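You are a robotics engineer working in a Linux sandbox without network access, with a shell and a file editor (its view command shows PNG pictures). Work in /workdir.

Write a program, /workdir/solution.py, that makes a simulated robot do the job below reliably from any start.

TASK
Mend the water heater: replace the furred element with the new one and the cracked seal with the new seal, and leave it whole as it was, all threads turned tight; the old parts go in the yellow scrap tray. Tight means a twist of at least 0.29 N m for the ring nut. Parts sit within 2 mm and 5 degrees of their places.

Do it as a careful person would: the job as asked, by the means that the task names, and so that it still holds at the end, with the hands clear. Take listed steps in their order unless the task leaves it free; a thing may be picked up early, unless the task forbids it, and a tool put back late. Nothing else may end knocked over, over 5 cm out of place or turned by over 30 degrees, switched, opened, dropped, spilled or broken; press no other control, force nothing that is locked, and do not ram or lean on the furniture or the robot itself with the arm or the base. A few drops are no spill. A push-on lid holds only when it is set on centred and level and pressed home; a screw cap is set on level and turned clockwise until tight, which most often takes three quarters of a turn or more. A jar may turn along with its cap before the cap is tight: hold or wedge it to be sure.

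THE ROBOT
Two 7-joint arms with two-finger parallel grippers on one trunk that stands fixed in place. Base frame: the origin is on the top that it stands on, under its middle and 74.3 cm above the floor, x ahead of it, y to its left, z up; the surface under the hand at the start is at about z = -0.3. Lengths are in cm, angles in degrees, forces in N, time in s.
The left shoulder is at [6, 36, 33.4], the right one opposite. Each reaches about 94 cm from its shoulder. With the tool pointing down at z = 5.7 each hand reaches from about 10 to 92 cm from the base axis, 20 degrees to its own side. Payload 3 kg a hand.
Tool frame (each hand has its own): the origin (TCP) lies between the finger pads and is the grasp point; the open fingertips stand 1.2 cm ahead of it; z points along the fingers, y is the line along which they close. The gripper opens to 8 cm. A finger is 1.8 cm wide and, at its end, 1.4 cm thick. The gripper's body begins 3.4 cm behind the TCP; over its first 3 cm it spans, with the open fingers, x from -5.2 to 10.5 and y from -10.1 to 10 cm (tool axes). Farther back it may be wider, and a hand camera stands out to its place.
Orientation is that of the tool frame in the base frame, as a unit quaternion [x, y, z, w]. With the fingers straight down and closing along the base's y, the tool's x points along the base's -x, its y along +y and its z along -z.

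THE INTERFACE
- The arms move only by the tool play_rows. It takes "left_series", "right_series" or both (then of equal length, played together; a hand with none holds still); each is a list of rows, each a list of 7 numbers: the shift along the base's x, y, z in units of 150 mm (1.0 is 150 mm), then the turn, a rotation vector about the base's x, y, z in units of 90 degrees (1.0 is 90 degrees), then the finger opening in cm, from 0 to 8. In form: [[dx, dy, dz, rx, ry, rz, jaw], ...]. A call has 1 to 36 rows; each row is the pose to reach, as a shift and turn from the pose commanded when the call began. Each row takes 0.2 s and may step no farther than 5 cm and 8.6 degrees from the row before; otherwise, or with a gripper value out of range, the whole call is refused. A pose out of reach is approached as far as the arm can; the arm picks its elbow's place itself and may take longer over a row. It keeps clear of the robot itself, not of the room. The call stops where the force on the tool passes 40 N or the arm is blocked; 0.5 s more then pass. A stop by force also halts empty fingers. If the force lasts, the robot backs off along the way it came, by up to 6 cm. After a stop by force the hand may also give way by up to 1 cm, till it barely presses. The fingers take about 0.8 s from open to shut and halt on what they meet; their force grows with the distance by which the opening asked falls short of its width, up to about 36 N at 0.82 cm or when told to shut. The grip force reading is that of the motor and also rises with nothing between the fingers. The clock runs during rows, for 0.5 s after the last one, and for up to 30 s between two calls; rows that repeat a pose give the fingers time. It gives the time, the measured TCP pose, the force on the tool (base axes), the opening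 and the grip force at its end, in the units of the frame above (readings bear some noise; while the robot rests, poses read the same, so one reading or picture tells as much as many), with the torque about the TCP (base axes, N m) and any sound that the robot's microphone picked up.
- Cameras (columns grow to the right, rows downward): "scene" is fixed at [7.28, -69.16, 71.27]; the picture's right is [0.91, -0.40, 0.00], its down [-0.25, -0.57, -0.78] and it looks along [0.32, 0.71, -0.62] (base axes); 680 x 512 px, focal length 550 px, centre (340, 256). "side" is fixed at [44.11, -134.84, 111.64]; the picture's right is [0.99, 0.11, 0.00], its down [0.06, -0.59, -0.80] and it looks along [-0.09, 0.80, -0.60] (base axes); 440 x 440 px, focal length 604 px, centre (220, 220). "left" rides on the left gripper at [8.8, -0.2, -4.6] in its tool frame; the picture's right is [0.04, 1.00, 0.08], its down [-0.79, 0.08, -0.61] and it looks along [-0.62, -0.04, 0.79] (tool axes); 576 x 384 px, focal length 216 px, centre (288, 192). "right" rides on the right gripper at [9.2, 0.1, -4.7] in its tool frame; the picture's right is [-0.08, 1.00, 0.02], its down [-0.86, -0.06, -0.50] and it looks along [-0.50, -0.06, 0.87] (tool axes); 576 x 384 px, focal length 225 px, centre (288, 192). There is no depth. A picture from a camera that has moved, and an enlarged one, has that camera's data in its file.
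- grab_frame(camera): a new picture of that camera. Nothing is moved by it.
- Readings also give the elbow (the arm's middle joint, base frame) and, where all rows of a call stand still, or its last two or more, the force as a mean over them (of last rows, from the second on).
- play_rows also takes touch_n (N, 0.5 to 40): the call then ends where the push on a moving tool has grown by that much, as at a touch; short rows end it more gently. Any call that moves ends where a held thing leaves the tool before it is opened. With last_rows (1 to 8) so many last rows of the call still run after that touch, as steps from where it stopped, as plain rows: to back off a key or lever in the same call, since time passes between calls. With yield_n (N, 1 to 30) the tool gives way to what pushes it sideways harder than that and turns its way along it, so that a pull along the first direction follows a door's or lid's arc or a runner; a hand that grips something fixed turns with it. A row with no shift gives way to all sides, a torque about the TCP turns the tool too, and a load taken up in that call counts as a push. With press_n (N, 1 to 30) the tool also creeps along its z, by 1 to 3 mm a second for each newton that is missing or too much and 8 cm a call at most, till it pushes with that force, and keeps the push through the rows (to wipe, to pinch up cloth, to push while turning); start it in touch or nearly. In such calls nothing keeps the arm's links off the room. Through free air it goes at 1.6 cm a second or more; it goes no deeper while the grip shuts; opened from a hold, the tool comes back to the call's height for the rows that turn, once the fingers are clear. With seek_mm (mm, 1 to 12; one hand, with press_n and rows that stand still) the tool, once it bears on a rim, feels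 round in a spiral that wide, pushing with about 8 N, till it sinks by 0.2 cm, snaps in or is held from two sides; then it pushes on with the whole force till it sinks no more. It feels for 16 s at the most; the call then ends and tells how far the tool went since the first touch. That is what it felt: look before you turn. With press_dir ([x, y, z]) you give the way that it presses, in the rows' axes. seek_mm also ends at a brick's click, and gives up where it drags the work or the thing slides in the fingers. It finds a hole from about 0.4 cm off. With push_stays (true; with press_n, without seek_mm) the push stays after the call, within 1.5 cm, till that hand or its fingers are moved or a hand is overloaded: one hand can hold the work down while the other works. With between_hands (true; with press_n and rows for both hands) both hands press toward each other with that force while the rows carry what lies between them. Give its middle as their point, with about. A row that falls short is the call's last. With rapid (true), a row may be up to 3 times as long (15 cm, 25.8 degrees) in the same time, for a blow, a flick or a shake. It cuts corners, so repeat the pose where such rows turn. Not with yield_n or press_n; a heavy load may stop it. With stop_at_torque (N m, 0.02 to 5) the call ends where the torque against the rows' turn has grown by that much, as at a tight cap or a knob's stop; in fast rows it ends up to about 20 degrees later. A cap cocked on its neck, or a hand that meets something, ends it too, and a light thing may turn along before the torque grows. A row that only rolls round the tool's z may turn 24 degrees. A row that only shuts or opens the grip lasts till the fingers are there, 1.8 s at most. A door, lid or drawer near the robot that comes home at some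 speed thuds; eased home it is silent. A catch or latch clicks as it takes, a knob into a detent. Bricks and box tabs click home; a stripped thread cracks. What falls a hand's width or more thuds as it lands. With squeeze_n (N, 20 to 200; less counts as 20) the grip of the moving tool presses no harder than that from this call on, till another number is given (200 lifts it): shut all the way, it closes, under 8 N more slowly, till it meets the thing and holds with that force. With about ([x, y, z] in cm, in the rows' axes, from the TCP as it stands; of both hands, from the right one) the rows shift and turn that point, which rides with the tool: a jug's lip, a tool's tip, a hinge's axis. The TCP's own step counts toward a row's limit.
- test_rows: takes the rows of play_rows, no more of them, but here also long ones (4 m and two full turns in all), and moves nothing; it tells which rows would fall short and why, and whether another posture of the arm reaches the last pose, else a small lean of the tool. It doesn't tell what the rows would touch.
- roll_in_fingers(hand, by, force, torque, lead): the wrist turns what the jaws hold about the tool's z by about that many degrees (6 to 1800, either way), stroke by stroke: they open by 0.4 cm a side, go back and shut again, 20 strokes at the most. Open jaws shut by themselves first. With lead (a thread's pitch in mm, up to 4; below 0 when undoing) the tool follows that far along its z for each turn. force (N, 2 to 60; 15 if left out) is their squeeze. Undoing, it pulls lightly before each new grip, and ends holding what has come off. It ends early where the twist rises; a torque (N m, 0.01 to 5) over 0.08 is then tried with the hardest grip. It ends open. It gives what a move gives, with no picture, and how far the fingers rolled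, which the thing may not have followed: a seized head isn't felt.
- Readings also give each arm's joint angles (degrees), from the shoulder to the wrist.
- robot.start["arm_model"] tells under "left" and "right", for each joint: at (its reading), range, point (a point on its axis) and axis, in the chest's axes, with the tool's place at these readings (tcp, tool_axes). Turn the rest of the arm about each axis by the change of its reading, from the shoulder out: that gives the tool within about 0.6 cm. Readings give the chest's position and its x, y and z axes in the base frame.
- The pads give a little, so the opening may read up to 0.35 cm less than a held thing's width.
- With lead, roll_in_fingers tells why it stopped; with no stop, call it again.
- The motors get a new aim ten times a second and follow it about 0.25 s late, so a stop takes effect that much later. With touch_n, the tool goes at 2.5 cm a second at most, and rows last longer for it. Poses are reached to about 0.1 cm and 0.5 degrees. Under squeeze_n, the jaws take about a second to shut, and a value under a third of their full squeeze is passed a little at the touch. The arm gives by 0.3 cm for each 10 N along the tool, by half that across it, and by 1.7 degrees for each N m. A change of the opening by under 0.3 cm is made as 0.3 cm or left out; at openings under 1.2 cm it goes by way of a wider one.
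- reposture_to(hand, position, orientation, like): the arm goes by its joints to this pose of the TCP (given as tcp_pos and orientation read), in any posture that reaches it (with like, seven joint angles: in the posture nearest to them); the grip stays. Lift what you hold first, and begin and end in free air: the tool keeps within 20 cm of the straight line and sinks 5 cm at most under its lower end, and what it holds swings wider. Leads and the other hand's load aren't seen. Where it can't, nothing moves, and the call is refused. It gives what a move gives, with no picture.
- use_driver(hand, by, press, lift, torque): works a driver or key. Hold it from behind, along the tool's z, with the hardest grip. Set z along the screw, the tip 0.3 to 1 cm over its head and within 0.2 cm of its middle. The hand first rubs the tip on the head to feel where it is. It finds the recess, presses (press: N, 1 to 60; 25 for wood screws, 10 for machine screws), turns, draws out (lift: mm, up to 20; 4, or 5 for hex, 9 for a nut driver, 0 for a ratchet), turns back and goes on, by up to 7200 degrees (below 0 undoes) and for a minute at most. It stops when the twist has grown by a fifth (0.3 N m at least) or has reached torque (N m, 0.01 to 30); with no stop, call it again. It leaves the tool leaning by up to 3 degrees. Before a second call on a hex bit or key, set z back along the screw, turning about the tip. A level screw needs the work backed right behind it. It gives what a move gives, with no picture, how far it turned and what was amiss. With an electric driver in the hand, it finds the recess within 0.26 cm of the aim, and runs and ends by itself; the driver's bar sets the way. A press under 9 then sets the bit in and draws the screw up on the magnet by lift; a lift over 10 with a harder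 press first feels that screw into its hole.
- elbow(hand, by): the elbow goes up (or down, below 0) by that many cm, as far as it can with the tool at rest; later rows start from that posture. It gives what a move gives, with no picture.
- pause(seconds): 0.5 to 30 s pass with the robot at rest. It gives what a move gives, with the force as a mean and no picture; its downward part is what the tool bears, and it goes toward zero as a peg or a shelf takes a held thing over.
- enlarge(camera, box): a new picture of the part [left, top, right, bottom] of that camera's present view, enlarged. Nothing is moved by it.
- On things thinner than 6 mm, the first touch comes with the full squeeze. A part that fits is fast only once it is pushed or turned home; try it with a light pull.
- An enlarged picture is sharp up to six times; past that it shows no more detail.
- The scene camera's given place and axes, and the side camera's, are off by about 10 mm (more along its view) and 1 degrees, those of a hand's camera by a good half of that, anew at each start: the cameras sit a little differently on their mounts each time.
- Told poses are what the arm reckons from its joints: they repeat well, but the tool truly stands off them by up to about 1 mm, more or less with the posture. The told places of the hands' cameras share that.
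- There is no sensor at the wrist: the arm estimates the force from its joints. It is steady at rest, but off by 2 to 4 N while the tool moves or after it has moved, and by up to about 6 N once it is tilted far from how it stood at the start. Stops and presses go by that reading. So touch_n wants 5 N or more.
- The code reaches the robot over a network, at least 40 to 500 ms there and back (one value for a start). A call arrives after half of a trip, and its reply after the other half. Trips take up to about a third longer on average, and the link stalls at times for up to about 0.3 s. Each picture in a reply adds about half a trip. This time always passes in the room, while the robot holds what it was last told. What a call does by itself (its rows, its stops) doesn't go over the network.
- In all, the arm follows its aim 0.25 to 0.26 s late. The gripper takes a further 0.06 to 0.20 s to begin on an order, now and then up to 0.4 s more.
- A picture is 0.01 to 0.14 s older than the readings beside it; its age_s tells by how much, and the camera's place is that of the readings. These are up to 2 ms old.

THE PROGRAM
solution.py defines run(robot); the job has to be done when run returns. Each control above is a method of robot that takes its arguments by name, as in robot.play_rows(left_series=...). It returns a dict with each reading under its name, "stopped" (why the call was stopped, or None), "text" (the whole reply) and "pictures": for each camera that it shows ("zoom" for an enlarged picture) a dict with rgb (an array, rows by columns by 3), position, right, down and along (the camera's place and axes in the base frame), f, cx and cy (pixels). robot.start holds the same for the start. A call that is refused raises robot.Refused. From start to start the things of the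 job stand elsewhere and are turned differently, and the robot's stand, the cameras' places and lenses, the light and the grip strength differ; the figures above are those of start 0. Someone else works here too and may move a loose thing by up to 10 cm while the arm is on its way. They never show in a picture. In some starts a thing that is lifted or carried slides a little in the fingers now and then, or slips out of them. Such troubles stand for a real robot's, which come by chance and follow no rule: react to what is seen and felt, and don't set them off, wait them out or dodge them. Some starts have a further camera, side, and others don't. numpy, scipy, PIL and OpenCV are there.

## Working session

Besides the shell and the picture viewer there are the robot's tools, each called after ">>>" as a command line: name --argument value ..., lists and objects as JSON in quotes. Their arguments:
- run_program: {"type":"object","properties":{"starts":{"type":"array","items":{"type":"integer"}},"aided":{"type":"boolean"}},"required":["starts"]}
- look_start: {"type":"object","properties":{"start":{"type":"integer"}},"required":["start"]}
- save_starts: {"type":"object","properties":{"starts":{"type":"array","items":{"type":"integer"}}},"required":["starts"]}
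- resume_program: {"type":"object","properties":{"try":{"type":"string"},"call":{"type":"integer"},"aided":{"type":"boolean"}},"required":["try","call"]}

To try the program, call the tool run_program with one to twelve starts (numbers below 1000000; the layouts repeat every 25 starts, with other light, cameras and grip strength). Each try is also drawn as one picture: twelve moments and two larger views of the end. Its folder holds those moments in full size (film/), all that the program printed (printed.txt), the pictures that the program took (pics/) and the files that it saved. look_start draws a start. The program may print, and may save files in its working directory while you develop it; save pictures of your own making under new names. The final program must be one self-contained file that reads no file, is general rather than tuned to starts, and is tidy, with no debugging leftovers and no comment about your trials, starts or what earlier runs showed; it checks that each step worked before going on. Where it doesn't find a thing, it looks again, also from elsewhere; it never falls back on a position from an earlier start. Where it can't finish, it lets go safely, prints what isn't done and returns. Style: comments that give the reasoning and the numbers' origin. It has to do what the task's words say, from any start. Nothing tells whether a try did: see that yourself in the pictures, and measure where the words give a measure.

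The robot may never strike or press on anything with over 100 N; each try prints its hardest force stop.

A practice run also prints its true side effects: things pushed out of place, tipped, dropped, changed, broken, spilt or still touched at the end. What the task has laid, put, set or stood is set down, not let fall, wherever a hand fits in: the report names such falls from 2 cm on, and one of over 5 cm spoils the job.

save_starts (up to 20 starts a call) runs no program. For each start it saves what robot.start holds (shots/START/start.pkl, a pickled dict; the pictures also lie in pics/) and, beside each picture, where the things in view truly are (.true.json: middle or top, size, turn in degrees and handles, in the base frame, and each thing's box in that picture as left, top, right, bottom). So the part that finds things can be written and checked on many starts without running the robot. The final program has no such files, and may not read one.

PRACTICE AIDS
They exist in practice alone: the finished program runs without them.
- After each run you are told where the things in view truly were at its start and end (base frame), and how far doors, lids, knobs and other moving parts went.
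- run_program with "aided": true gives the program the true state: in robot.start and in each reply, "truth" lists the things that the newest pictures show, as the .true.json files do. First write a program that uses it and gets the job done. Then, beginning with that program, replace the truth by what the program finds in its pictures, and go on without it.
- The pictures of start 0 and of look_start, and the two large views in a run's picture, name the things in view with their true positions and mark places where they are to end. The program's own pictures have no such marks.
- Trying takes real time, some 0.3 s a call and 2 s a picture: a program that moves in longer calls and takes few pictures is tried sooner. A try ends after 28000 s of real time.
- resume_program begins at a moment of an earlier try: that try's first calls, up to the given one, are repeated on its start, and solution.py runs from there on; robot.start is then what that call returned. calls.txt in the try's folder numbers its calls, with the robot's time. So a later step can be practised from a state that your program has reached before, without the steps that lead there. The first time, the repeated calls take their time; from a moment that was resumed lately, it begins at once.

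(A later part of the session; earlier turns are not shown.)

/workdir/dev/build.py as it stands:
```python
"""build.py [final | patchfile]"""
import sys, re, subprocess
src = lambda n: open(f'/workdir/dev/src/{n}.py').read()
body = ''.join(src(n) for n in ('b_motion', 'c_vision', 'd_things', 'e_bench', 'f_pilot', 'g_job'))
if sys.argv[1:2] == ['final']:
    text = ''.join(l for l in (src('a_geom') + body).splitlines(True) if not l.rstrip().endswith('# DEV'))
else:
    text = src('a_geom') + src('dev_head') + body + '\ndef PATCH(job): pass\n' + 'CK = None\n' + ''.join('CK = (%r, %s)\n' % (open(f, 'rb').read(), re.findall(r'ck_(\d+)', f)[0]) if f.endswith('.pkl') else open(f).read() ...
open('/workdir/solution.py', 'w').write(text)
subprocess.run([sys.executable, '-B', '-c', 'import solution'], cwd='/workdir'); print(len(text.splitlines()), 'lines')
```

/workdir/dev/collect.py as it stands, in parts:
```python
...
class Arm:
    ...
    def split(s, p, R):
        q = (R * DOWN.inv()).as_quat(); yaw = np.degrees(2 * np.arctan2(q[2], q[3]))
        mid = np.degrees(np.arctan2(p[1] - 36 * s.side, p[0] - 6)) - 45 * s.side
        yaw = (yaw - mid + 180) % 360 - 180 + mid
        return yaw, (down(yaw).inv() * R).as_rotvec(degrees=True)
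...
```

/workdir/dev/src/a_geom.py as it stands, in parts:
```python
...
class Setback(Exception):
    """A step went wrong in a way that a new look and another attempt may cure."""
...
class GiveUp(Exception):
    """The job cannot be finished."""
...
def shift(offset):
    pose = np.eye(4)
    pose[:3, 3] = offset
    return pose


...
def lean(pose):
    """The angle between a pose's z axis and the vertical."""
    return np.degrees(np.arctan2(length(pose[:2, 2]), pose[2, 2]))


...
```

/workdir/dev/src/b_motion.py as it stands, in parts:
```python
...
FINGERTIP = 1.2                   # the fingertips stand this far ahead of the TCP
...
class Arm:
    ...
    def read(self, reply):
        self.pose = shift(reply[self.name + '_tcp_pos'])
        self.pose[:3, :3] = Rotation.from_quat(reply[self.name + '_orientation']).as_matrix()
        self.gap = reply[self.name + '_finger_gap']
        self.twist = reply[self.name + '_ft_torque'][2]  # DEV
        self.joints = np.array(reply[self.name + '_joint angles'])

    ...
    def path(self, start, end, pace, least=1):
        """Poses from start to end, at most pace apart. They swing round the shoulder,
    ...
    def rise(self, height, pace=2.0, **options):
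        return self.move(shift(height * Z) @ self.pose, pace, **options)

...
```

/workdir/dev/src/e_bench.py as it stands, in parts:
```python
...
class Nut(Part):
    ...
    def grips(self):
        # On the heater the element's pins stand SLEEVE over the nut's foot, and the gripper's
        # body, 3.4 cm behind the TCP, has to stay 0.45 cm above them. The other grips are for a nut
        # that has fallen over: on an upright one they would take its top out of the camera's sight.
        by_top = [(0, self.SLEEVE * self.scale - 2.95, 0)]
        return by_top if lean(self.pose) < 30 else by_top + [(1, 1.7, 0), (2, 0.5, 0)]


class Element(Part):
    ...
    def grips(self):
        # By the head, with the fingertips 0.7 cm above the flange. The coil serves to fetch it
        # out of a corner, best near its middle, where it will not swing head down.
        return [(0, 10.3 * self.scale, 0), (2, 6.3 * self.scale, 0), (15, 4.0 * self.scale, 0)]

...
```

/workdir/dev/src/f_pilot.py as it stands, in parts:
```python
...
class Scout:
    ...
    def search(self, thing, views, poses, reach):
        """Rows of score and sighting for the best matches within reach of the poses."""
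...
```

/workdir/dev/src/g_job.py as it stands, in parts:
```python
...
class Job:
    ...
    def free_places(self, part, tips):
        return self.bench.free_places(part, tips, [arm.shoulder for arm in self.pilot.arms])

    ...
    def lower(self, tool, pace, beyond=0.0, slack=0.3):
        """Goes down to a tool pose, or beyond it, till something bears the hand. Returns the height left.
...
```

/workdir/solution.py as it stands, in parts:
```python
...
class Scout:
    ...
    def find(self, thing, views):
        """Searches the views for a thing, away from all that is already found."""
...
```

```bash
cd /workdir && awk '/== put the cracked seal/{f=1} f' runs/102_start519/log.txt | cut -c1-200 | head -70
```

```text
[428 48] == put the cracked seal in the tray call 206
[435 48]   survey 1 []
[451 56]   go right [27.6 -7.5 13. ] [161.0, array([-0., -0., -0.])] cost 5.6 [ 1.5 -2.1  0. ]
[454 56]   saw#44 cracked seal  [26.92 -9.49 11.61] lean 0.9 yaw -4.5 s 1.063 [0.83] 
[456 57]   saw#45 cracked seal  [26.9  -9.5  11.58] lean 0.6 yaw -4.5 s 1.063 [0.81 0.87] 
[459 57]       r [27.55, -7.53, 12.78] F [1.2, -2.8, -0.9] T 0.0 gap 1.73 0.0 [  50   -7    3  164    1   22 -108] [6.0]   
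[459 57]    lower False -0.04
[467 57]       r [27.51, -7.64, 12.8] F [0.7, -4.2, -1.6] T -0.07 gap 0.61 30.2 [  50   -7    4  164    0   23 -108] [32] the force on the tool   
Trying again to put the cracked seal in the tray: the cracked seal does not come free.
[471 57]       r [27.5, -7.65, 12.83] F [0.7, -3.1, -1.4] T -0.06 gap 1.62 0.1 [  50   -7    4  164    0   23 -108] [] the force on the tool   
[471 57] == put the cracked seal in the tray call 223
[471 58]   saw#46 cracked seal  [26.78 -9.63 11.52] lean 0.8 yaw -4.6 s 1.063 [0.78] 
[471 58]    in hand [-0.05  0.12 -0.18] [ 0.5 -0.6  0. ]
Stopped: there is no place to set the cracked seal down. Not done: put the cracked seal in the tray; fit the new seal; fit the new element; screw the ring nut on tight; see that the old parts are stil
[476 61]       r [27.51, -7.63, 12.76] F [0.9, -1.9, -1.0] T -0.08 gap 1.67 0.0 [  50   -7    4  164    0   22 -108] [6.0] the force on the tool   
[476 61]    lower True 13.48
[479 61]       r [27.51, -7.63, 12.78] F [1.4, -1.6, -0.7] T -0.12 gap 0.61 30.2 [  49   -7    4  164    0   23 -108] [6.0] the force on the tool   
[479 61]    lower True 13.5
[485 61] end elbow (37.89, 14.2) press None
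```

```bash
cd /workdir && awk '/== put the cracked seal/{f=1} f' runs/092_start417/log.txt | cut -c1-200 | head -24; grep -n "class Seal" -A62 dev/src/d_things.py
```

```text
[266 26] == put the cracked seal in the tray call 129
[273 26]    straighten right [ 19. -29.   8. 124.  14. 104.  26.] [  5. -31.  18. 124.  17. 106.  21.]
[274 26]   survey 1 []
[283 30]   go right [28.3 -1.1 12.8] [69.0, array([-0.,  0., -0.])] cost 2.3 [1.7 2.1 0. ]
[285 30]   saw#28 cracked seal  [30.18 -1.9  11.26] lean 1.3 yaw -5.8 s 1.039 [0.84] ERR [-0.11 -0.19  0.03] tilt 0 dyaw 0.2
[288 31]   saw#29 cracked seal  [30.21 -1.85 11.2 ] lean 0.6 yaw -5.8 s 1.039 [0.83 0.85] ERR [-0.09 -0.15 -0.04] tilt 0 dyaw 0.2
[291 31]       r [28.31, -1.06, 12.87] F [-0.8, -1.0, -1.4] T 0.01 gap 1.76 0.0 [ 22   1  36 154  -2  25 -10] [6.0]   
[291 31]    lower False 0.06
[295 31]       r [28.37, -1.07, 15.11] F [-1.4, -0.5, -3.0] T 0.08 gap 0.4 45.1 [ 22  -3  36 153   4  29 -14] [32]   
[295 31]   saw#30 cracked seal  [30.35 -1.89 13.35] lean 0.7 yaw -5.9 s 1.039 [0.88] ERR [-0.04 -0.09 -0.18] tilt 0 dyaw 0.1
[295 31]    in hand [ 0.01 -0.04 -0.01] [ 0.1  0.7 -0. ]
[295 33]    route 0 21 [[28, -1, 17], [27, 3, 17], [29, 8, 17], [32, 12, 12], [33, 17, 9], [33, 19, 11]]
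[303 33]   go right [33.  19.5  1.5] [161.0, array([ 0., -1., -0.])] cost 2.3 None
[304 33]   saw#32 cracked seal  [33.64 21.51  8.79] lean 0.1 yaw 85.9 s 1.039 [0.85] ERR [-0.06  0.01 -0.14] tilt 1 dyaw 0.9
[304 33]    in hand [-0.05 -0.02 -0.05] [-0.2 -0.2  0. ]
[309 33]       r [33.1, 19.42, 2.09] F [0.2, 0.4, -1.4] T 0.2 gap 0.4 44.5 [ 35  46  28 108 -36  35 -74] [6.0]   
[309 33]    lower False 0.04
[311 33]       r [32.99, 19.42, 1.56] F [-1.4, -0.5, 0.2] T 0.04 gap 0.4 45.1 [ 36  46  28 108 -37  34 -73] [6.0] the force on the tool   
[311 33]    lower True 0.11
[315 33]   saw#33 cracked seal  [33.71 21.42 -0.19] lean 0.3 yaw 85.8 s 1.039 [0.95] ERR [-0.09 -0.08 -0.13] tilt 0 dyaw 0.8
[315 33] == fit the new seal call 156
[324 34]   survey 1 []
[333 39]   go right [ 19.8 -10.7   1.1] [0.0, array([0., 0., 0.])] cost 2.3 [1.7 2.1 0. ]
[336 39]   saw#35 new seal  [ 19.9  -12.85  -0.61] lean 0.2 yaw 0.0 s 1.039 [0.9] ERR [ 0.01 -0.15 -0.14] tilt 0 dyaw 44.0
```

```bash
cd /workdir && grep -n "^class " dev/src/[c-e]_*.py; f=$(grep -l "^class Seal" dev/src/[a-g]_*.py); awk '/^class Part/{f=1} /^class (Bench|Tray|Heater)/{f=0} f' $f | cut -c1-160 | head -260
```

```text
dev/src/c_vision.py:12:class Lathe:
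dev/src/c_vision.py:61:class Shape:
dev/src/c_vision.py:80:class View:
dev/src/c_vision.py:212:class Sight:
dev/src/e_bench.py:14:class Thing:
dev/src/e_bench.py:62:class Part(Thing):
dev/src/e_bench.py:148:class Nut(Part):
dev/src/e_bench.py:161:class Element(Part):
dev/src/e_bench.py:183:class Seal(Part):
dev/src/e_bench.py:195:class Bench:
class Part(Thing):
    """A round part of the heater. Each kind states:

    LATHES   its shape
    SEAT     the height of its foot in the heater
    SLEEVE   how far it slides into or over the heater on the way there
    WIDTH    what the fingers read when they hold it; GIRTH, what they may have to pass when they leave it
    PROPPED  the leans at which it may lie against something; STAGES, those at which it may be set down
    grips()  rows of a cost, the TCP's height over its foot, and its distance from the axis
    """

    SPREADS = (0.5, 0.5, 0.5, 4, 4, 0)

    def __init__(self, name, size):
        drums = [(lathe.corners[:, 0].max(), lathe.corners[:, 1].min(), lathe.corners[:, 1].max())
                 for lathe in self.LATHES]
        super().__init__(name, Shape(self.LATHES), [Solid.drum(*drum) for drum in drums], step=0.4)
        self.scale, self.size = size, np.full(3, size)
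        rims = [radius * spokes(12) + height * Z for radius, *heights in drums for height in heights]
        self.hull = size * np.concatenate(rims + [[0 * Z]])
        self.middle = self.hull[:, 2].max() / 2
        # The open fingers leave three times the measuring error on each side.
        self.opening, self.release = self.WIDTH * size + 1.3, self.GIRTH * size + 1.3
        self.missed_at = []  # the places where a close look has not shown it
        self.unsure = False  # whether too little is known of its pose in the fingers to fit it from this grip

    def resting(self, tip):
        """Its pose when it leans by tip and touches a level surface, with its middle over the origin."""
        pose = turn(tip * Y) @ shift(-self.middle * Z)
        return shift(-carry(pose, self.hull)[:, 2].min() * Z) @ pose

    def rests(self):
        return [[turn(yaw * Z) @ self.resting(tip) for yaw in range(0, 360, 12 if tip % 180 else 360)]
                for tip in self.RESTS + self.PROPPED]

    def doubt(self, pose, solids):
        """A sighting that reaches deep into something else has probably borrowed that thing's edges.
        One that leans with nothing to prop it up, or that is its twin, is false."""
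        depth = -min((solid.distance(carry(pose, self.hull)).min() for solid in solids), default=0)
        if depth < -1.5 and min(abs(lean(pose) - tip) for tip in self.RESTS) > 15:
            return 1.0
        if self.twin and self.twin.found and length(carry(pose - self.twin.pose, self.middle * Z)) < 1.5:
            return 1.0
        return 0.15 * max(0, depth - 0.5) + 0.1 * sum(length(place - place_of(pose)) < 2 for place in self.missed_at)

    def locate(self, views, guesses):
        """Measures it close to the first guess, or else to another. Returns whether the last view shows it."""
        def best_of(poses, reach, *known):
            sightings = [*known, *(self.measure(pose, views, reach) for pose in poses)]
            return max(sightings, key=lambda each: each.shares[-1])

        best = best_of(guesses[:1], 0.3)
        if best.shares[-1] < SURE:
            frames = [shift(height * Z) @ pose @ grown(self.size) for pose in guesses for height in (-1, -0.5, 0, 0.5)]
            frames = sweep(self.shape, frames, views[-1:], 1.5, 0.2)[:3]
            best = best_of([guesses[0]] + [frame @ grown(1 / self.size) for frame in frames], 0.6, best)
        if best.shares[-1] < SURE:  # its shadow makes a flat seal seem to lean; a nut looks much the same on its head
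            middle = shift(carry(best.pose, self.middle * Z)) @ turn(heading(best.pose[:, 0]) * Z)
            on_end = [middle @ turn(tip * Y) @ shift(-self.middle * Z) for tip in self.RESTS if tip % 180 == 0]
            best = best_of(on_end, 0.6, best)
        for _ in range(2):  # rims run side by side, 0.3 cm apart, and a fit may have settled on the wrong one
            if best.shares[-1] < PLAIN:
                best = best_of([shift(0.3 * spoke) @ best.pose for spoke in spokes(6)], 0.3, best)
        if best.shares[-1] > SEEN:
            self.accept(best)
        else: DBG('  not located', self.name, best.shares, place_of(best.pose))  # DEV
        return best.shares[-1] > SEEN

    def grasps(self):
        """Rows of cost, a label shared by grasps that differ only by a turn about its axis, and tool pose."""
        level = heading(self.pose[2]) if 20 < lean(self.pose) < 160 else 0  # this yaw closes the fingers level
        rows = []
        for (cost, height, aside), tilt in itertools.product(self.grips(), range(-180, 180, 10)):
            grip = pointing_down(height * Z, level, tilt) @ shift(aside * Y)
            for yaw in range(0, 360, 15):
                tool = self.pose @ turn(yaw * Z) @ grip
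                slant, dip = 180 - lean(tool), abs(tool[2, 1])  # of the fingers, and of their closing line
                if slant < 58 and dip < 0.35:
                    rows.append((cost + slant / 4 + 30 * dip, (height, aside, tilt), tool))
        return rows

    def fills(self, gap):
        """Whether the fingers' gap fits it: the pads give by up to 0.35 cm, and its width varies round it."""
        return abs(gap - self.WIDTH * self.scale) < min(0.5, self.WIDTH / 2)


class Nut(Part):
    LATHES, SEAT, SLEEVE, WIDTH, GIRTH = [NUT_BODY], NUT_SEAT, 6.0, 5.75, 5.75
    # It falls onto its foot from a lean of 20 degrees, and onto its side from 100.
    RESTS, PROPPED, STAGES = (0, 180, 90), (20, 160), (0, 10, 20, 90, 100)

    def grips(self):
        # On the heater the element's pins stand SLEEVE over the nut's foot, and the gripper's
        # body, 3.4 cm behind the TCP, has to stay 0.45 cm above them. The other grips are for a nut
        # that has fallen over: on an upright one they would take its top out of the camera's sight.
        by_top = [(0, self.SLEEVE * self.scale - 2.95, 0)]
        return by_top if lean(self.pose) < 30 else by_top + [(1, 1.7, 0), (2, 0.5, 0)]


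class Element(Part):
    LATHES, SEAT, SLEEVE, WIDTH, GIRTH = [COIL, FLANGE, HEAD], ELEMENT_SEAT, 7.9, 2.95, 4.6
    # Lying, it rests on its flange and its tip, 85 degrees from upright.
    RESTS, PROPPED, STAGES = (0, 85), (70, 100), (0, 85)

    def grips(self):
        # By the head, with the fingertips 0.7 cm above the flange. The coil serves to fetch it
        # out of a corner, best near its middle, where it will not swing head down.
        return [(0, 10.3 * self.scale, 0), (2, 6.3 * self.scale, 0), (15, 4.0 * self.scale, 0)]

    def find_pins(self, views):
        """Turns its pose about its axis till the y axis runs through the two pins."""
        pins = Shape(PINS, spacing=0.1)
        frames = [self.frame @ turn(yaw * Z) for yaw in range(-90, 90, 6)]
        frame = max(frames, key=lambda each: match(pins, each, views, np.zeros((1, 3)), 0.06)[0])
        from_base = np.linalg.inv([view.pose for view in views])
        numbers, shares = fit(pins, views, lambda trial: from_base @ nudged(frame, trial),
                              (0.03, 0.03, 0.03, 0, 0, 5), (0.12, 0.08, 0.05, 0.05))
        self.pose = frame @ turn(numbers[3:]) @ grown(1 / self.size)
        CHECK(self, Sighting(self.pose, self.size, shares), 'pins')  # DEV


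class Seal(Part):
    LATHES, SEAT, SLEEVE, WIDTH, GIRTH = [SEAL_BODY], SEAL_SEAT, 0.3, 0.43, 0.43
    RESTS, PROPPED, STAGES = (0,), (25, 45), (0,)

    def grips(self):
        # By its wall, so that it stays round, with the fingertips 0.3 or 0.5 cm above its foot:
        # the heater's spigot stands 0.3 cm high inside it. Aiming 0.2 cm inside the wall's middle
        # pushes its far side clear of the spigot, where it would catch and twist out of the fingers.
        aside = 2.17 * self.scale - 0.2
        return [(cost, FINGERTIP + over, side * aside) for cost, over in ((0, 0.3), (2, 0.5)) for side in (1, -1)]
```

```bash
cd /workdir && python3 - <<'E'
import re,glob
rows=[]
for f in sorted(glob.glob('runs/*/log.txt')):
    run,start=map(int,re.findall(r'(\d+)_start(\d+)',f)[0])
    if run<60: continue
    t=open(f).read()
    m=re.search(r'== put the cracked seal.*?go (\w+) .*?cost [\d.]+ \[ ?([\d.]+).*?lower \w+ (-?[\d.]+).*?gap ([\d.]+) ([\d.]+) \[[^\]]*\] \[32\] ?([^\n]*)\n(.*?in hand \[([^\]]*)\])?',t,re.S)
    if m: rows.append((float(m[2])+float(m[3]),run,start,m[1][0],m[2],m[4],m[5],m[6].strip()[:9],m[8] and m[8].split()[2]))
for r in sorted(rows)[:26]: print('%.2f'%r[0],*r[1:])
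print(len(rows), sorted(set(r[5] for r in rows)))
E
```

```text
1.46 102 519 r 1.5 0.61 30.2 the force -0.18
1.62 70 207 r 1.7 0.45 34.1  0.
1.65 102 469 r 1.7 0.44 35.9  -0.12
1.66 70 218 r 1.7 0.42 33.3  0.15
1.66 73 303 r 1.7 0.41 31.9  0.13
1.66 76 316 r 1.7 0.4 38.3  0.05
1.66 76 323 r 1.7 0.38 42.9  0.03
1.66 81 332 r 1.7 0.44 40.0  0.11
1.66 81 333 r 1.7 0.43 36.3  0.07
1.66 89 338 r 1.7 0.4 33.1  -0.08
1.67 70 206 r 1.7 0.41 40.5  0.17
1.67 70 208 r 1.7 0.44 29.2  0.27
1.67 81 324 r 1.7 0.45 41.0  -0.01
1.68 70 196 r 1.7 0.44 27.0  0.28
1.68 70 200 r 1.7 0.41 29.1  0.2
1.68 70 213 r 1.7 0.4 26.1  0.23
1.68 73 304 r 1.7 0.41 29.2  0.23
1.68 76 319 r 1.7 0.46 27.9  -0.03
1.68 89 341 r 1.7 0.39 29.8  0.02
1.68 89 342 r 1.7 0.43 24.2  -0.05
1.68 89 343 r 1.7 0.4 33.2  0.02
1.68 102 428 r 1.7 0.42 31.2  0.04
1.68 102 494 r 1.7 0.43 41.2  -0.08
1.69 70 221 r 1.7 0.45 27.8  0.05
1.69 76 315 r 1.7 0.41 26.9  0.02
1.69 76 318 r 1.7 0.39 32.9  0.02
65 ['0.38', '0.39', '0.4', '0.41', '0.42', '0.43', '0.44', '0.45', '0.46', '0.47', '0.61']
```

```bash
cd /workdir && grep -h "  go " runs/0[6-9]*/log.txt runs/1*/log.txt | grep -cE "\[ ?1\.5 +-?[12]\.[0-9]"; grep -h "  go " runs/0[6-9]*/log.txt runs/1*/log.txt | grep -cE "\[ ?1\.7 +-?[12]\.[0-9]"; grep -n "stack" dev/src/[e-g]_*.py | grep -v "np.stack" | cut -c1-170; sed -n '/^class Bench/,$p' dev/src/e_bench.py | head -120
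```

```text
7
178
dev/src/e_bench.py:205:        self.parts, self.stack = [], []  # all five parts; those in the heater, in the order they go in
dev/src/e_bench.py:215:        self.stack = [self.old_seal, self.old_element, self.nut]
dev/src/e_bench.py:216:        self.parts = [self.new_element, self.new_seal] + self.stack[::-1]  # the order in which they are looked for
dev/src/e_bench.py:217:        for part in self.stack:
dev/src/e_bench.py:224:        return [self.leaflet, self.tray, self.stand] + [part for part in self.parts if part not in self.stack]
dev/src/e_bench.py:227:        if not self.parts or self.nut in self.stack:
dev/src/e_bench.py:229:        return heater_shape(NECK, *[lathe.raised(part.SEAT) for part in self.stack for lathe in part.LATHES])
dev/src/e_bench.py:250:        if isinstance(thing, Part) and not any(type(part) is type(thing) for part in self.stack):
dev/src/g_job.py:131:        if bench.old_seal not in bench.stack or part is bench.old_seal:
dev/src/g_job.py:172:            part.found = part in self.bench.stack  # a loose part is to be measured anew
dev/src/g_job.py:188:        if isinstance(part, Seal) and part in self.bench.stack:
dev/src/g_job.py:200:        if part in self.bench.stack:
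dev/src/g_job.py:201:            self.bench.stack.remove(part)
dev/src/g_job.py:303:        if part in self.bench.stack:
dev/src/g_job.py:304:            self.bench.stack.remove(part)
dev/src/g_job.py:319:        self.bench.stack.append(part)
class Bench:
    """The things on the bench, and the room that they leave."""

    def __init__(self):
        self.heater = Thing('heater', WHOLE_HEATER, HEATER_SOLIDS, 1.0, range(-60, 61, 10))  # open side to the robot
        self.leaflet = Thing('leaflet', LEAFLET, LEAFLET_SOLIDS, 1.0, range(-40, 41, 5), [(1, 1, 1)])
        self.wall = Thing('wall', WALL_FOOT, [Solid([-X], [0])], 1.0, range(-20, 21, 2))
        self.tray = Thing('scrap tray', TRAY, TRAY_SOLIDS, 1.0, range(0, 180, 8), [X, Y])
        self.stand = Thing('element stand', STAND, STAND_SOLIDS, 0.5, stretches=[(1, 1, 1)])
        self.level = 0.0  # the robot stands on the bench, so this is right within a centimetre
        self.parts, self.stack = [], []  # all five parts; those in the heater, in the order they go in

    def stock(self):
        """Adds the parts. They are made for this heater, so they share its size."""
        size = self.heater.size[0]
        self.nut = Nut('ring nut', size)
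        self.old_seal, self.new_seal = Seal('cracked seal', size), Seal('new seal', size)
        self.old_element, self.new_element = Element('furred element', size), Element('new element', size)
        for old, new in ((self.old_seal, self.new_seal), (self.old_element, self.new_element)):
            old.twin, new.twin = new, old
        self.stack = [self.old_seal, self.old_element, self.nut]
        self.parts = [self.new_element, self.new_seal] + self.stack[::-1]  # the order in which they are looked for
        for part in self.stack:
            part.pose, part.found = self.seat(part), True

    def seat(self, part):
        return self.heater.pose @ shift(part.SEAT * part.scale * Z)

    def loose_things(self):
        return [self.leaflet, self.tray, self.stand] + [part for part in self.parts if part not in self.stack]

    def heater_shape(self):
        if not self.parts or self.nut in self.stack:
            return WHOLE_HEATER
        return heater_shape(NECK, *[lathe.raised(part.SEAT) for part in self.stack for lathe in part.LATHES])

    def solids_but(self, *without):
        """All that stands on the bench, the robot's camera mast and the feet of its arms included."""
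        things = [self.heater, self.leaflet, self.wall, self.tray, self.stand] + self.parts
        return ROBOT_SOLIDS + [solid.at(thing.frame) for thing in things if thing.found and thing not in without
                               for solid in thing.solids]

    def close_up(self, arm, part, pose):
        """An enlarged picture of a part in a pose, screened by what stands near the line of sight."""
        sight = np.linspace(place_of(arm.pose @ arm.mount), carry(pose, part.middle * Z), 20)
        screens = [solid for solid in self.solids_but(part) if solid.distance(sight).min() < part.middle + 3]
        return look(arm, part.shape, pose @ grown(part.size), screens)

    def haunts(self, thing):
        """Where to look for a thing, the likeliest places first: poses, and how far round them."""
        rests = thing.rests()
        floor = self.level + 0.3 * isinstance(thing, Part)  # a part may lie in the tray or on the heater's plate
        if thing is self.wall:  # it is beyond the hands' starting places
            yield [shift((80, y, floor)) @ rest for y in (-25, 25) for rest in rests[0]], 20
            return
        if isinstance(thing, Part) and not any(type(part) is type(thing) for part in self.stack):
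            yield [shift(height * Z) @ self.seat(thing) for height in np.arange(0.3, thing.SLEEVE + 0.5, 0.5)], 1.5
        if thing.pose is not None:
            for group in rests:
                yield [shift((*thing.pose[:2, 3], floor)) @ rest for rest in group], 15
        for group in rests[:len(thing.RESTS)]:  # all that the arms reach, in squares of 24 cm
            yield [shift((x, y, floor)) @ rest for x in (14, 38, 62) for y in range(-48, 49, 24) for rest in group], 12

    def settle(self, part):
        """From afar, lean and height are unsure: a small lean is taken for none, and no part sinks into the bench."""
        if lean(part.pose) < 8:
            part.pose = shift(place_of(part.pose))
        part.pose = shift(max(0, self.level - carry(part.pose, part.hull)[:, 2].min()) * Z) @ part.pose

    def sunk(self, part, pose):
        """Whether a pose lies deeper in the heater than the part can go: the bare neck looks like a seal sunk so."""
        offset = place_of(pose - self.seat(part))
        return length(offset[:2]) < 2 and offset[2] < -0.5

    def free_places(self, part, tips, shoulders):
        """Rows of cost and pose for a part on the bare bench: roomy, near the heater, in easy reach."""
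        ticks = np.arange(-27, 28, 3)
        spots = place_of(self.heater.pose) + [(x, y, 0) for x in ticks for y in ticks]
        room = np.min([solid.distance(spots + 0.3 * Z) for solid in self.solids_but(part)], axis=0)
        # The gripper needs 10 cm, and the part may be pushed about by as much again.
        costs = 0.1 * np.maximum(0, 20 - room) ** 2 + 0.1 * length(spots - place_of(self.heater.pose))
        for shoulder in shoulders:  # an arm is at ease from 36 to 76 cm out
            costs += np.maximum(0, abs(length((spots - shoulder)[:, :2]) - 56) - 20)
        best = [index for index in np.argsort(costs) if room[index] > max(part.middle, 3) + 1][:12:2]
        return [(costs[index] + abs(tip - tips[0]), shift(spots[index]) @ turn(yaw * Z) @ part.resting(tip))
                for index, tip, yaw in itertools.product(best, tips, range(0, 360, 30))]

    def bare_track(self, part, start, end, shoulder):
        """The corners of a way across the bench that keeps off all that a falling part could lodge in or upset."""
        grid = [(x, y) for x in range(12, 67, 3) for y in range(-42, 43, 3)]
        spots = np.c_[[start[:2], end[:2], *grid], np.full(len(grid) + 2, self.level)]
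        solids = self.solids_but(part)
        # From 6 cm up, tall things count for more than flat ones. The tallest bar the way to the hand itself.
        risk = 1 + 10 * sum(np.exp(-np.maximum(0, solid.distance(spots + 6 * Z)) / 3) for solid in solids)
        risk += 5 * np.maximum(0, 14 - np.min([solid.distance(spots + 31 * Z) for solid in solids], axis=0))
        risk += 0.2 * np.maximum(0, 35 - length((spots - shoulder)[:, :2])) ** 2  # where the arm would fold up
        risk += 0.5 * np.maximum(0, np.abs(spots[:, 1]) - 28)                     # toward the bench's ends
        risk += 300 * (HEATER_NOOK.at(self.heater.frame).distance(spots + Z) < 0)
        steps = length(spots[:, None] - spots) + 1e-3
        following = dijkstra(steps * (steps < 7) * (risk[:, None] + risk), indices=1, return_predecessors=True)[1]
        track = [0]
        while following[track[-1]] >= 0:
            track.append(following[track[-1]])
        return spots[track + [1], :2]

    def in_tray(self, part):
        middle = carry(np.linalg.inv(self.tray.frame) @ part.pose, part.middle * Z)
        return part.found and (np.abs(middle[:2]) < TRAY_HALF - 2).all()

    def tray_places(self, part, tip):
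        """Rows of cost and pose for a part wholly on the tray's floor, which ends 1.5 cm inside its rim."""
        half = TRAY_HALF * self.tray.size[:2] - 1.5
        shares = np.linspace(-1, 1, 5)
        places = []
        for x, y, yaw in itertools.product(shares, shares, range(0, 360, 20)):
            pose = shift((*(half - 2.7) * (x, y), TRAY_FLOOR)) @ turn(yaw * Z) @ part.resting(tip)
            if (np.abs(carry(pose, part.hull)[:, :2]) < half).all():
                places.append((np.hypot(x, y), self.tray.pose @ pose))
        return places
```

```bash
cd /workdir && python3 - <<'E'
import sys; sys.path.insert(0,'dev'); from ed import sub
sub('e_bench', """with the fingertips 0.3 or 0.5 cm above its foot:""", """with the fingertips 0.5 cm above its foot:""")
sub('e_bench', """        return [(cost, FINGERTIP + over, side * aside) for cost, over in ((0, 0.3), (2, 0.5)) for side in (1, -1)]""",
 """        return [(0, FINGERTIP + 0.5, side * aside) for side in (1, -1)]""")
sub('g_job', """        self.pilot.load, self.pilot.in_hand = part, np.linalg.inv(arm.pose) @ part.pose
        if part in self.bench.stack:
            self.bench.stack.remove(part)
        # A push fit lets go by 25 N, so a harder pull means that the part has snagged.
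        if arm.rise(2 + part.SLEEVE * part.scale * on_heater, pace=0.5, touch_n=32):
            raise Setback(f'the {part.name} does not come free')
""", """        self.lift(part, 2 + part.SLEEVE * part.scale * on_heater)

    def lift(self, part, height):
        \"\"\"A push fit lets go by 25 N. If it takes more, the part has snagged or the
        fingers have caught the heater with it; then it is set back, to be gripped anew.\"\"\"
        pilot, arm, bench = self.pilot, self.arm, self.bench
        start, stack = arm.pose, bench.stack
        pilot.load, pilot.in_hand = part, np.linalg.inv(start) @ part.pose
        bench.stack = [other for other in stack if other is not part]
        with contextlib.suppress(Overload):
            if not arm.rise(height, pace=0.5, touch_n=32):
                return
        self.lower(start, 0.3)
        pilot.load, bench.stack = None, stack
        raise Setback(f'the {part.name} does not come free')
""")
sub('g_job', """        \"\"\"Just as it hangs in the fingers, for want of anything better.\"\"\"
        return self.free_places(part, [lean(self.arm.pose @ self.pilot.in_hand)])
""", """        \"\"\"Just as it hangs in the fingers, for want of anything better. The fingertips may touch down first.\"\"\"
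        places = self.free_places(part, [lean(self.arm.pose @ self.pilot.in_hand)])
        return [(cost, shift(0.5 * Z) @ pose) for cost, pose in places]
""")
sub('g_job', """            raise GiveUp(f'there is no place to set the {part.name} down')""", """            raise Setback(f'there is no place to set the {part.name} down')""")
E
cat > dev/exp_deep.py <<'E'
def PATCH(job):
    seal = job.bench.old_seal; grips = seal.grips; lift = job.lift
    seal.grips = lambda: [(c, h - 0.2, a) for c, h, a in grips()] + [(c + 2, h, a) for c, h, a in grips()]
    def once(part, height):
        seal.grips = grips; lift(part, height)
    job.lift = once
E
python3 dev/build.py dev/exp_deep.py runs/102_start519/ck_206.pkl
```

```text
1875 lines
```

>>> resume_program --try "102_start519" --call 206

```text
start 519: the program ran to its end; ended at 1052 s after 269 calls; force stops 5, the hardest at 48 N; side effects: none; picture: runs/103_start519/film.png
truly, at the start (base frame, cm): new seal middle [16.0, -20.5, -0.1], turned 161.0 degrees; new element middle [43.6, -19.6, 1.7], turned -142.0 degrees; ring nut middle [26.8, -9.5, 11.9], turned -95.0 degrees; furred element middle [26.8, -9.5, 10.4], turned -95.0 degrees; yellow scrap tray top [24.6, 19.4, -0.2], turned -111.0 degrees; leaflet middle [50.9, 24.4, 12.9], turned -94.0 degrees; element stand middle [27.1, -30.6, 4.2], turned -18.0 degrees; yellow scrap tray middle [24.6, 19.4, 0.9], turned -111.0 degrees
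truly, at the end (base frame, cm): new seal middle [16.0, -20.5, -0.1], turned 161.0 degrees; new element middle [43.6, -19.6, 1.7], turned -142.0 degrees; ring nut middle [45.0, -36.3, 1.1], turned -169.0 degrees; furred element middle [30.5, 19.4, 6.1], turned -10.0 degrees; cracked seal middle [26.9, -9.6, 12.0], turned -93.0 degrees; yellow scrap tray top [24.6, 19.4, -0.2], turned -111.0 degrees; element stand middle [27.1, -30.6, 4.2], turned -18.0 degrees; yellow scrap tray middle [24.6, 19.4, 0.9], turned -111.0 degrees
Trying again to put the cracked seal in the tray: the cracked seal does not come free.
Trying again to put the cracked seal in the tray: the cracked seal does not come free.
Trying again to put the cracked seal in the tray: the cracked seal does not come free.
Trying again to put the cracked seal in the tray: the cracked seal does not come free.
Trying again to put the cracked seal in the tray: the cracked seal does not come free.
Trying again to put the cracked seal in the tray: the cracked seal does not come free.
Trying again to put the cracked seal in the tray: the cracked seal does not come free.
Trying again to put the cracked seal in the tray: the fingers shut to 0.68 cm, which is not the cracked seal.
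Trying again to put the cracked seal in the tray: the cracked seal does not come free.
Trying again to put the cracked seal in the tray: the cracked seal does not come free.
Trying again to put the cracked seal in the tray: the cracked seal does not come free.
Trying again to put the cracked seal in the tray: the cracked seal does not come free.
Trying again to put the cracked seal in the tray: the cracked seal does not come free.
Trying again to put the cracked seal in the tray: the cracked seal does not come free.
Trying again to put the cracked seal in the tray: the cracked seal does not come free.
Stopped: no attempt to put the cracked seal in the tray worked. Not done: put the cracked seal in the tray; fit the new seal; fit the new element; scr
[1052 103] end elbow (33.21, 1052.3) press None
```

```bash
cd /workdir && head -30 runs/103_start519/log.txt | cut -c1-170
```

```text
[428 1] == put the cracked seal in the tray call 206
[436 1]   survey 1 []
[453 10]   go right [27.6 -7.5 13. ] [161.0, array([-0., -0., -0.])] cost 5.6 [ 1.5 -2.1  0. ]
[456 10]   saw#1 cracked seal  [26.92 -9.48 11.59] lean 1.1 yaw -4.5 s 1.063 [0.84] 
[458 11]   saw#2 cracked seal  [26.9  -9.5  11.55] lean 0.6 yaw -4.5 s 1.063 [0.8  0.88] 
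[462 11]       r [27.56, -7.52, 12.89] F [0.8, -2.3, 0.0] T 0.0 gap 1.73 0.0 [  50   -7    3  164    1   23 -108] [6.0]   
[462 11]    lower False 0.07
[469 11]       r [27.53, -7.64, 12.94] F [2.5, -3.5, -1.6] T 0.12 gap 0.61 30.3 [  50   -7    3  164    1   23 -108] [32] the force on the tool   
[470 11]       r [27.53, -7.64, 12.94] F [2.7, -3.0, -1.1] T 0.1 gap 0.61 30.1 [  50   -7    3  164    1   23 -108] [6.0]   
[470 11]    lower False 0.01
Trying again to put the cracked seal in the tray: the cracked seal does not come free.
[478 11] == put the cracked seal in the tray call 225
[485 11]   survey 1 []
[494 16]   go right [27.6 -7.5 13. ] [-20.0, array([-0.,  0., -0.])] cost 9.1 [1.7 2.1 0. ]
[496 16]   saw#4 cracked seal  [26.81 -9.61 11.59] lean 0.7 yaw -4.5 s 1.063 [0.87] 
[498 16]   saw#5 cracked seal  [26.82 -9.61 11.58] lean 0.6 yaw -4.5 s 1.063 [0.88 0.92] 
[501 16]       r [27.56, -7.53, 13.02] F [0.4, -2.3, -0.3] T -0.03 gap 1.62 0.1 [  3 -12  55 163  24  25  56] [6.0]   
[501 16]    lower False 0.0
[509 16]       r [27.54, -7.68, 13.09] F [1.5, -2.4, -0.2] T -0.03 gap 1.62 0.0 [  4 -12  55 163  24  25  56] [32] the force on the tool   
[510 16]       r [27.54, -7.69, 13.09] F [1.4, -2.1, -0.2] T -0.14 gap 0.61 29.9 [  3 -12  55 163  24  26  56] [6.0]   
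[510 16]    lower False 0.01
Trying again to put the cracked seal in the tray: the cracked seal does not come free.
[518 16] == put the cracked seal in the tray call 243
[521 16]   survey 1 []
[530 21]   go right [26.5 -7.4 13. ] [10.0, array([-0., -0., -0.])] cost 12.3 [1.7 2.1 0. ]
[532 22]   saw#7 cracked seal  [26.83 -9.62 11.6 ] lean 0.6 yaw -4.6 s 1.063 [0.87] 
[534 23]   saw#8 cracked seal  [26.83 -9.62 11.62] lean 0.7 yaw -4.6 s 1.063 [0.87 0.88] 
[538 23]       r [26.54, -7.52, 13.01] F [0.0, -2.8, 0.0] T -0.02 gap 1.62 0.0 [ 14 -11  45 164  18  24  31] [6.0]   
[538 23]    lower False -0.01
[546 23]       r [26.55, -7.57, 13.03] F [1.4, -2.4, -1.2] T -0.24 gap 0.63 30.4 [ 14 -11  45 164  18  25  32] [32] the force on the tool   
```

```bash
cd /workdir && grep -E "saw#[0-9]+ heater" runs/102_start519/log.txt | cut -c1-110; python3 - <<'E'
import re,glob,numpy as np
import sys; sys.path.insert(0,'.')
import solution as S
print(S.SEAL_SEAT,S.NUT_SEAT,S.ELEMENT_SEAT)
rows=[]
for f in sorted(glob.glob('runs/*/log.txt')):
    run,start=map(int,re.findall(r'(\d+)_start(\d+)',f)[0])
    if run<68: continue
    t=open(f).read()
    i=t.find('== put the cracked seal')
    if i<0: continue
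    j=t.find('lower',i)
    H=[(float(m[0].split()[2]),float(m[1])) for m in re.findall(r'saw#\d+ heater +\[([^\]]*)\].*? s ([\d.]+)',t[:j])]
    Sl=re.findall(r'saw#\d+ cracked seal +\[([^\]]*)\].*? s ([\d.]+)',t[i:j])
    if not H or not Sl: continue
    z,s=float(Sl[-1][0].split()[2]),float(Sl[-1][1])
    hand=re.findall(r'go (\w)',t[i:j])[-1]
    rows.append((round(H[-1][0]+S.SEAL_SEAT*s-z,2),round(H[-1][0]+S.SEAL_SEAT*H[-1][1]-z,2),run,start,len(H),hand,s,H[-1][1]))
for r in sorted(rows):
    if r[4]>7 or r[0]<-0.08: print(*r)
a=np.array([r[0] for r in rows if r[4]<=7]); print(len(a),a.mean(),a.std(),a.min(),a.max())
E
```

```text
[27 9]   saw#3 heater  [26.91 -9.47  0.21] lean 0.0 yaw -4.6 s 1.062 [0.86 0.92 0.88 0.89] 
[46 11]   saw#5 heater  [27.03 -9.39 -0.02] lean 0.0 yaw -4.9 s 1.073 [0.96 0.94] 
[53 12]   saw#6 heater  [26.93 -9.46 -0.33] lean 0.0 yaw -5.1 s 1.067 [0.94 0.94 0.94] 
[58 12]   saw#7 heater  [26.87 -9.52 -0.66] lean 0.0 yaw -4.8 s 1.065 [0.95 0.92 0.94 0.95] 
[63 13]   saw#8 heater  [26.88 -9.5  -0.56] lean 0.0 yaw -4.7 s 1.064 [0.96 0.93 0.94 0.94 0.9 ] 
[68 13]   saw#9 heater  [26.88 -9.5  -0.51] lean 0.0 yaw -4.4 s 1.064 [0.96 0.93 0.94 0.94 0.91 0.91] 
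[72 14]   saw#10 heater  [26.88 -9.49 -0.5 ] lean 0.0 yaw -4.5 s 1.063 [0.96 0.94 0.94 0.93 0.91 0.9  0.95] 
[122 34]   saw#16 heater  [26.95 -9.64 -0.25] lean 0.0 yaw -4.5 s 1.074 [0.95 0.94] 
[129 34]   saw#17 heater  [26.9 -9.6 -0.3] lean 0.0 yaw -4.4 s 1.066 [0.94 0.93 0.83] 
[134 35]   saw#18 heater  [26.88 -9.54 -0.51] lean 0.0 yaw -4.5 s 1.064 [0.95 0.94 0.84 0.91] 
[139 35]   saw#19 heater  [26.87 -9.54 -0.6 ] lean 0.0 yaw -4.6 s 1.065 [0.95 0.94 0.84 0.9  0.92] 
[144 36]   saw#20 heater  [26.86 -9.53 -0.62] lean 0.0 yaw -4.5 s 1.065 [0.95 0.94 0.82 0.91 0.9  0.93] 
[148 36]   saw#21 heater  [26.87 -9.52 -0.72] lean 0.0 yaw -4.6 s 1.068 [0.94 0.93 0.83 0.92 0.9  0.93 0.95] 
11.32 10.22 4.31
-0.27 -0.21 102 519 13 r 1.063 1.068
-0.14 -0.14 69 204 7 r 1.068 1.068
-0.13 -0.13 69 209 7 r 1.071 1.071
-0.12 -0.12 89 337 7 r 0.96 0.96
-0.12 -0.12 89 340 7 r 0.997 0.997
-0.12 -0.09 102 469 13 r 1.064 1.066
-0.11 -0.12 102 444 13 r 1.066 1.065
-0.11 -0.11 70 208 7 r 1.003 1.003
-0.11 -0.11 76 320 7 r 0.952 0.952
-0.1 -0.13 102 503 13 r 0.967 0.965
-0.1 -0.1 70 196 7 r 1.045 1.045
-0.1 -0.1 73 303 7 r 0.968 0.968
-0.1 -0.1 81 328 7 r 0.971 0.971
-0.1 -0.1 89 345 7 r 0.951 0.951
-0.09 -0.09 70 213 7 r 1.042 1.042
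-0.09 -0.09 81 331 7 r 0.999 0.999
-0.09 -0.09 89 336 7 r 0.97 0.97
-0.09 -0.09 89 342 7 r 1.041 1.041
-0.09 -0.09 92 417 7 r 1.039 1.039
-0.08 -0.08 102 494 13 r 1.066 1.066
-0.07 -0.07 102 453 13 r 0.969 0.969
-0.04 -0.01 102 478 13 r 0.967 0.97
-0.03 -0.01 102 428 13 r 0.966 0.968
68 -0.06279411764705882 0.03180110931450691 -0.14 0.01
```

```bash
cd /workdir && python3 - <<'E'
import re,glob,numpy as np
for f in sorted(glob.glob('runs/*/log.txt')):
    run,start=map(int,re.findall(r'(\d+)_start(\d+)',f)[0])
    if run<55: continue
    t=open(f).read()
    i=t.find('== take the ring')
    if i<0: continue
    P=r'saw#\d+ heater +\[([^\]]*)\].*?yaw (-?[\d.]+) s ([\d.]+)'
    a,b=re.findall(P,t[:i]),re.findall(P,t[i:])
    if a and b:
        v=lambda m:(np.array(m[0].split(),float)+[0,0,11.32*float(m[2])])
        print(run,start,len(b),(v(b[-1])-v(a[-1])).round(2),round(float(b[-1][1])-float(a[-1][1]),1),round(float(b[-1][2])-float(a[-1][2]),3))
E
grep -n "^def fit" -A32 dev/src/c_vision.py; grep -n "^def nudged" -A6 dev/src/*.py; grep -n "calibrated" dev/src/[a-g]_*.py
```

```text
58 128 6 [-0.03 -0.06 -0.13] 0.0 0.003
58 130 6 [-0.05 -0.01  0.1 ] 0.1 -0.006
58 131 6 [0.08 0.02 0.17] 0.3 0.0
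58 132 6 [-0.02 -0.05  0.01] 0.1 -0.007
58 133 6 [-0.04  0.01  0.04] 0.3 -0.004
58 138 6 [0.05 0.08 0.08] 0.1 -0.002
58 143 6 [-0.06  0.03 -0.07] 0.3 -0.006
58 144 6 [ 0.03 -0.01  0.04] -0.3 -0.001
61 126 6 [-0.03  0.02 -0.01] 0.2 0.001
61 128 6 [ 0.   -0.08 -0.05] 0.0 -0.002
61 138 6 [0.02 0.08 0.18] 0.2 -0.002
61 143 6 [-0.06  0.02 -0.12] 0.1 -0.007
61 144 6 [ 0.02 -0.05 -0.01] -0.1 0.002
66 161 6 [ 0.07  0.04 -0.02] 0.2 0.002
66 164 6 [0.07 0.11 0.1 ] -0.2 0.003
67 175 6 [ 0.07 -0.03  0.01] 0.1 0.001
67 178 6 [-0.02  0.06 -0.01] 0.1 -0.005
67 190 6 [0.03 0.01 0.08] 0.4 -0.002
67 195 6 [-0.03 -0.02  0.02] 0.2 -0.002
69 198 6 [ 0.01 -0.05  0.08] 0.1 -0.004
69 200 6 [ 0.01 -0.06  0.13] 0.4 -0.001
69 201 6 [-0.04 -0.02 -0.  ] 0.3 -0.002
69 203 6 [-0.06  0.01  0.05] 0.2 -0.005
69 219 6 [0.04 0.03 0.06] 0.5 0.001
70 200 6 [ 0.01 -0.04  0.07] 0.2 -0.003
70 213 6 [ 0.09 -0.01 -0.07] -0.1 0.002
70 218 6 [-0.03 -0.06  0.1 ] 0.1 -0.008
70 225 6 [ 0.   -0.02  0.08] 0.1 -0.003
73 303 6 [0.06 0.06 0.04] 0.4 0.002
73 305 6 [ 0.1  -0.09  0.02] 0.0 0.003
76 313 6 [-0.01  0.05 -0.01] 0.0 -0.004
76 318 6 [ 0.   -0.04  0.05] 0.3 -0.006
76 319 6 [-0.02 -0.03  0.04] 0.3 -0.003
76 320 6 [ 0.09 -0.01  0.1 ] 0.2 -0.004
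76 323 6 [ 0.   -0.02  0.14] 0.2 -0.002
81 325 6 [-0.1  -0.09  0.05] 0.6 -0.01
81 326 6 [-0.03  0.02  0.07] 0.0 -0.002
81 328 6 [-0.01 -0.04  0.07] -0.1 -0.006
89 338 6 [-0.01 -0.09 -0.02] -0.1 0.0
89 343 6 [-0.06  0.01  0.04] 0.3 -0.002
89 344 6 [-0.03  0.   -0.01] 0.1 -0.002
89 345 6 [-0.04 -0.04 -0.03] -0.2 -0.001
92 419 6 [-0.03 -0.04 -0.01] 0.2 -0.002
92 423 6 [ 0.01  0.01 -0.01] 0.1 0.005
102 428 6 [0.06 0.02 0.05] 0.4 0.002
102 444 6 [-0.04 -0.05 -0.05] 0.2 -0.001
102 453 6 [ 0.05 -0.02 -0.01] 0.4 0.0
102 469 6 [-0.06 -0.02 -0.01] 0.3 0.002
102 478 6 [ 0.01 -0.02  0.  ] 0.1 0.003
102 494 6 [-0.03  0.02 -0.11] 0.5 0.0
102 503 6 [-0.08  0.01 -0.07] 0.4 -0.002
102 519 6 [-0.01 -0.03 -0.16] -0.1 0.005
237:def fit(shape, views, to_cameras, spreads, reaches):
238-    """Adjusts numbers, each expected within its spread of zero, till the outline lies on the edges.
239-
240-    to_cameras(numbers) gives the shape's pose in each view's camera frame. Edges are sought anew within
241-    each of the reaches. Returns the numbers and, for each view, the share of the outline that found its edge.
242-    """
243-    steps = np.diag(spreads)[np.nonzero(spreads)]
244-    amounts = np.zeros(len(steps))
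245-    for reach in reaches:
246-        sights = [Sight(view, shape, to_camera, reach) for view, to_camera in zip(views, to_cameras(amounts @ steps))]
247-
248-        def misses(trial):
249-            return np.concatenate([sight.misses(pose) for sight, pose in zip(sights, to_cameras(trial @ steps))])
250-
251-        miss = misses(amounts)
252-        rates = np.array([misses(amounts + 0.01 * one) - miss for one in np.eye(len(steps))]).T / 0.01
253-        strengths = np.concatenate([sight.strengths for sight in sights])
254-        scale = np.hypot(np.concatenate([sight.tolerances for sight in sights]), reach / 4)
255-        change = np.zeros(len(steps))
256-        for _ in range(4):
257-            # Stray edges fade out; neighbouring points err alike, so about eight count as one.
258-            weights = strengths / scale ** 2 / (1 + ((miss + rates @ change) / scale) ** 2) / 8
259-            pulls = rates.T * weights
260-            change = np.linalg.solve(pulls @ rates + np.eye(len(steps)), -pulls @ miss - amounts)
261-        amounts = amounts + change
262-    numbers = amounts @ steps
263-    return numbers, np.array([sight.share(pose) for sight, pose in zip(sights, to_cameras(numbers))])
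264-
265-
266-def nudged(pose, numbers, pivot=0.0):
267-    """The pose shifted by numbers[:3], and turned by numbers[3:6] in its own axes about a point on its z axis."""
268-    return shift(numbers[:3]) @ pose @ shift(pivot * Z) @ turn(numbers[3:6]) @ shift(-pivot * Z)
dev/src/c_vision.py:266:def nudged(pose, numbers, pivot=0.0):
dev/src/c_vision.py-267-    """The pose shifted by numbers[:3], and turned by numbers[3:6] in its own axes about a point on its z axis."""
dev/src/c_vision.py-268-    return shift(numbers[:3]) @ pose @ shift(pivot * Z) @ turn(numbers[3:6]) @ shift(-pivot * Z)
dev/src/b_motion.py:20:        self.parked = self.calibrated = False
dev/src/b_motion.py:37:        self.camera_error = np.eye(4)  # the camera's true pose in its told frame, once calibrated
dev/src/f_pilot.py:319:        arm.calibrated = True
dev/src/g_job.py:158:            if not choice.arm.calibrated:
```

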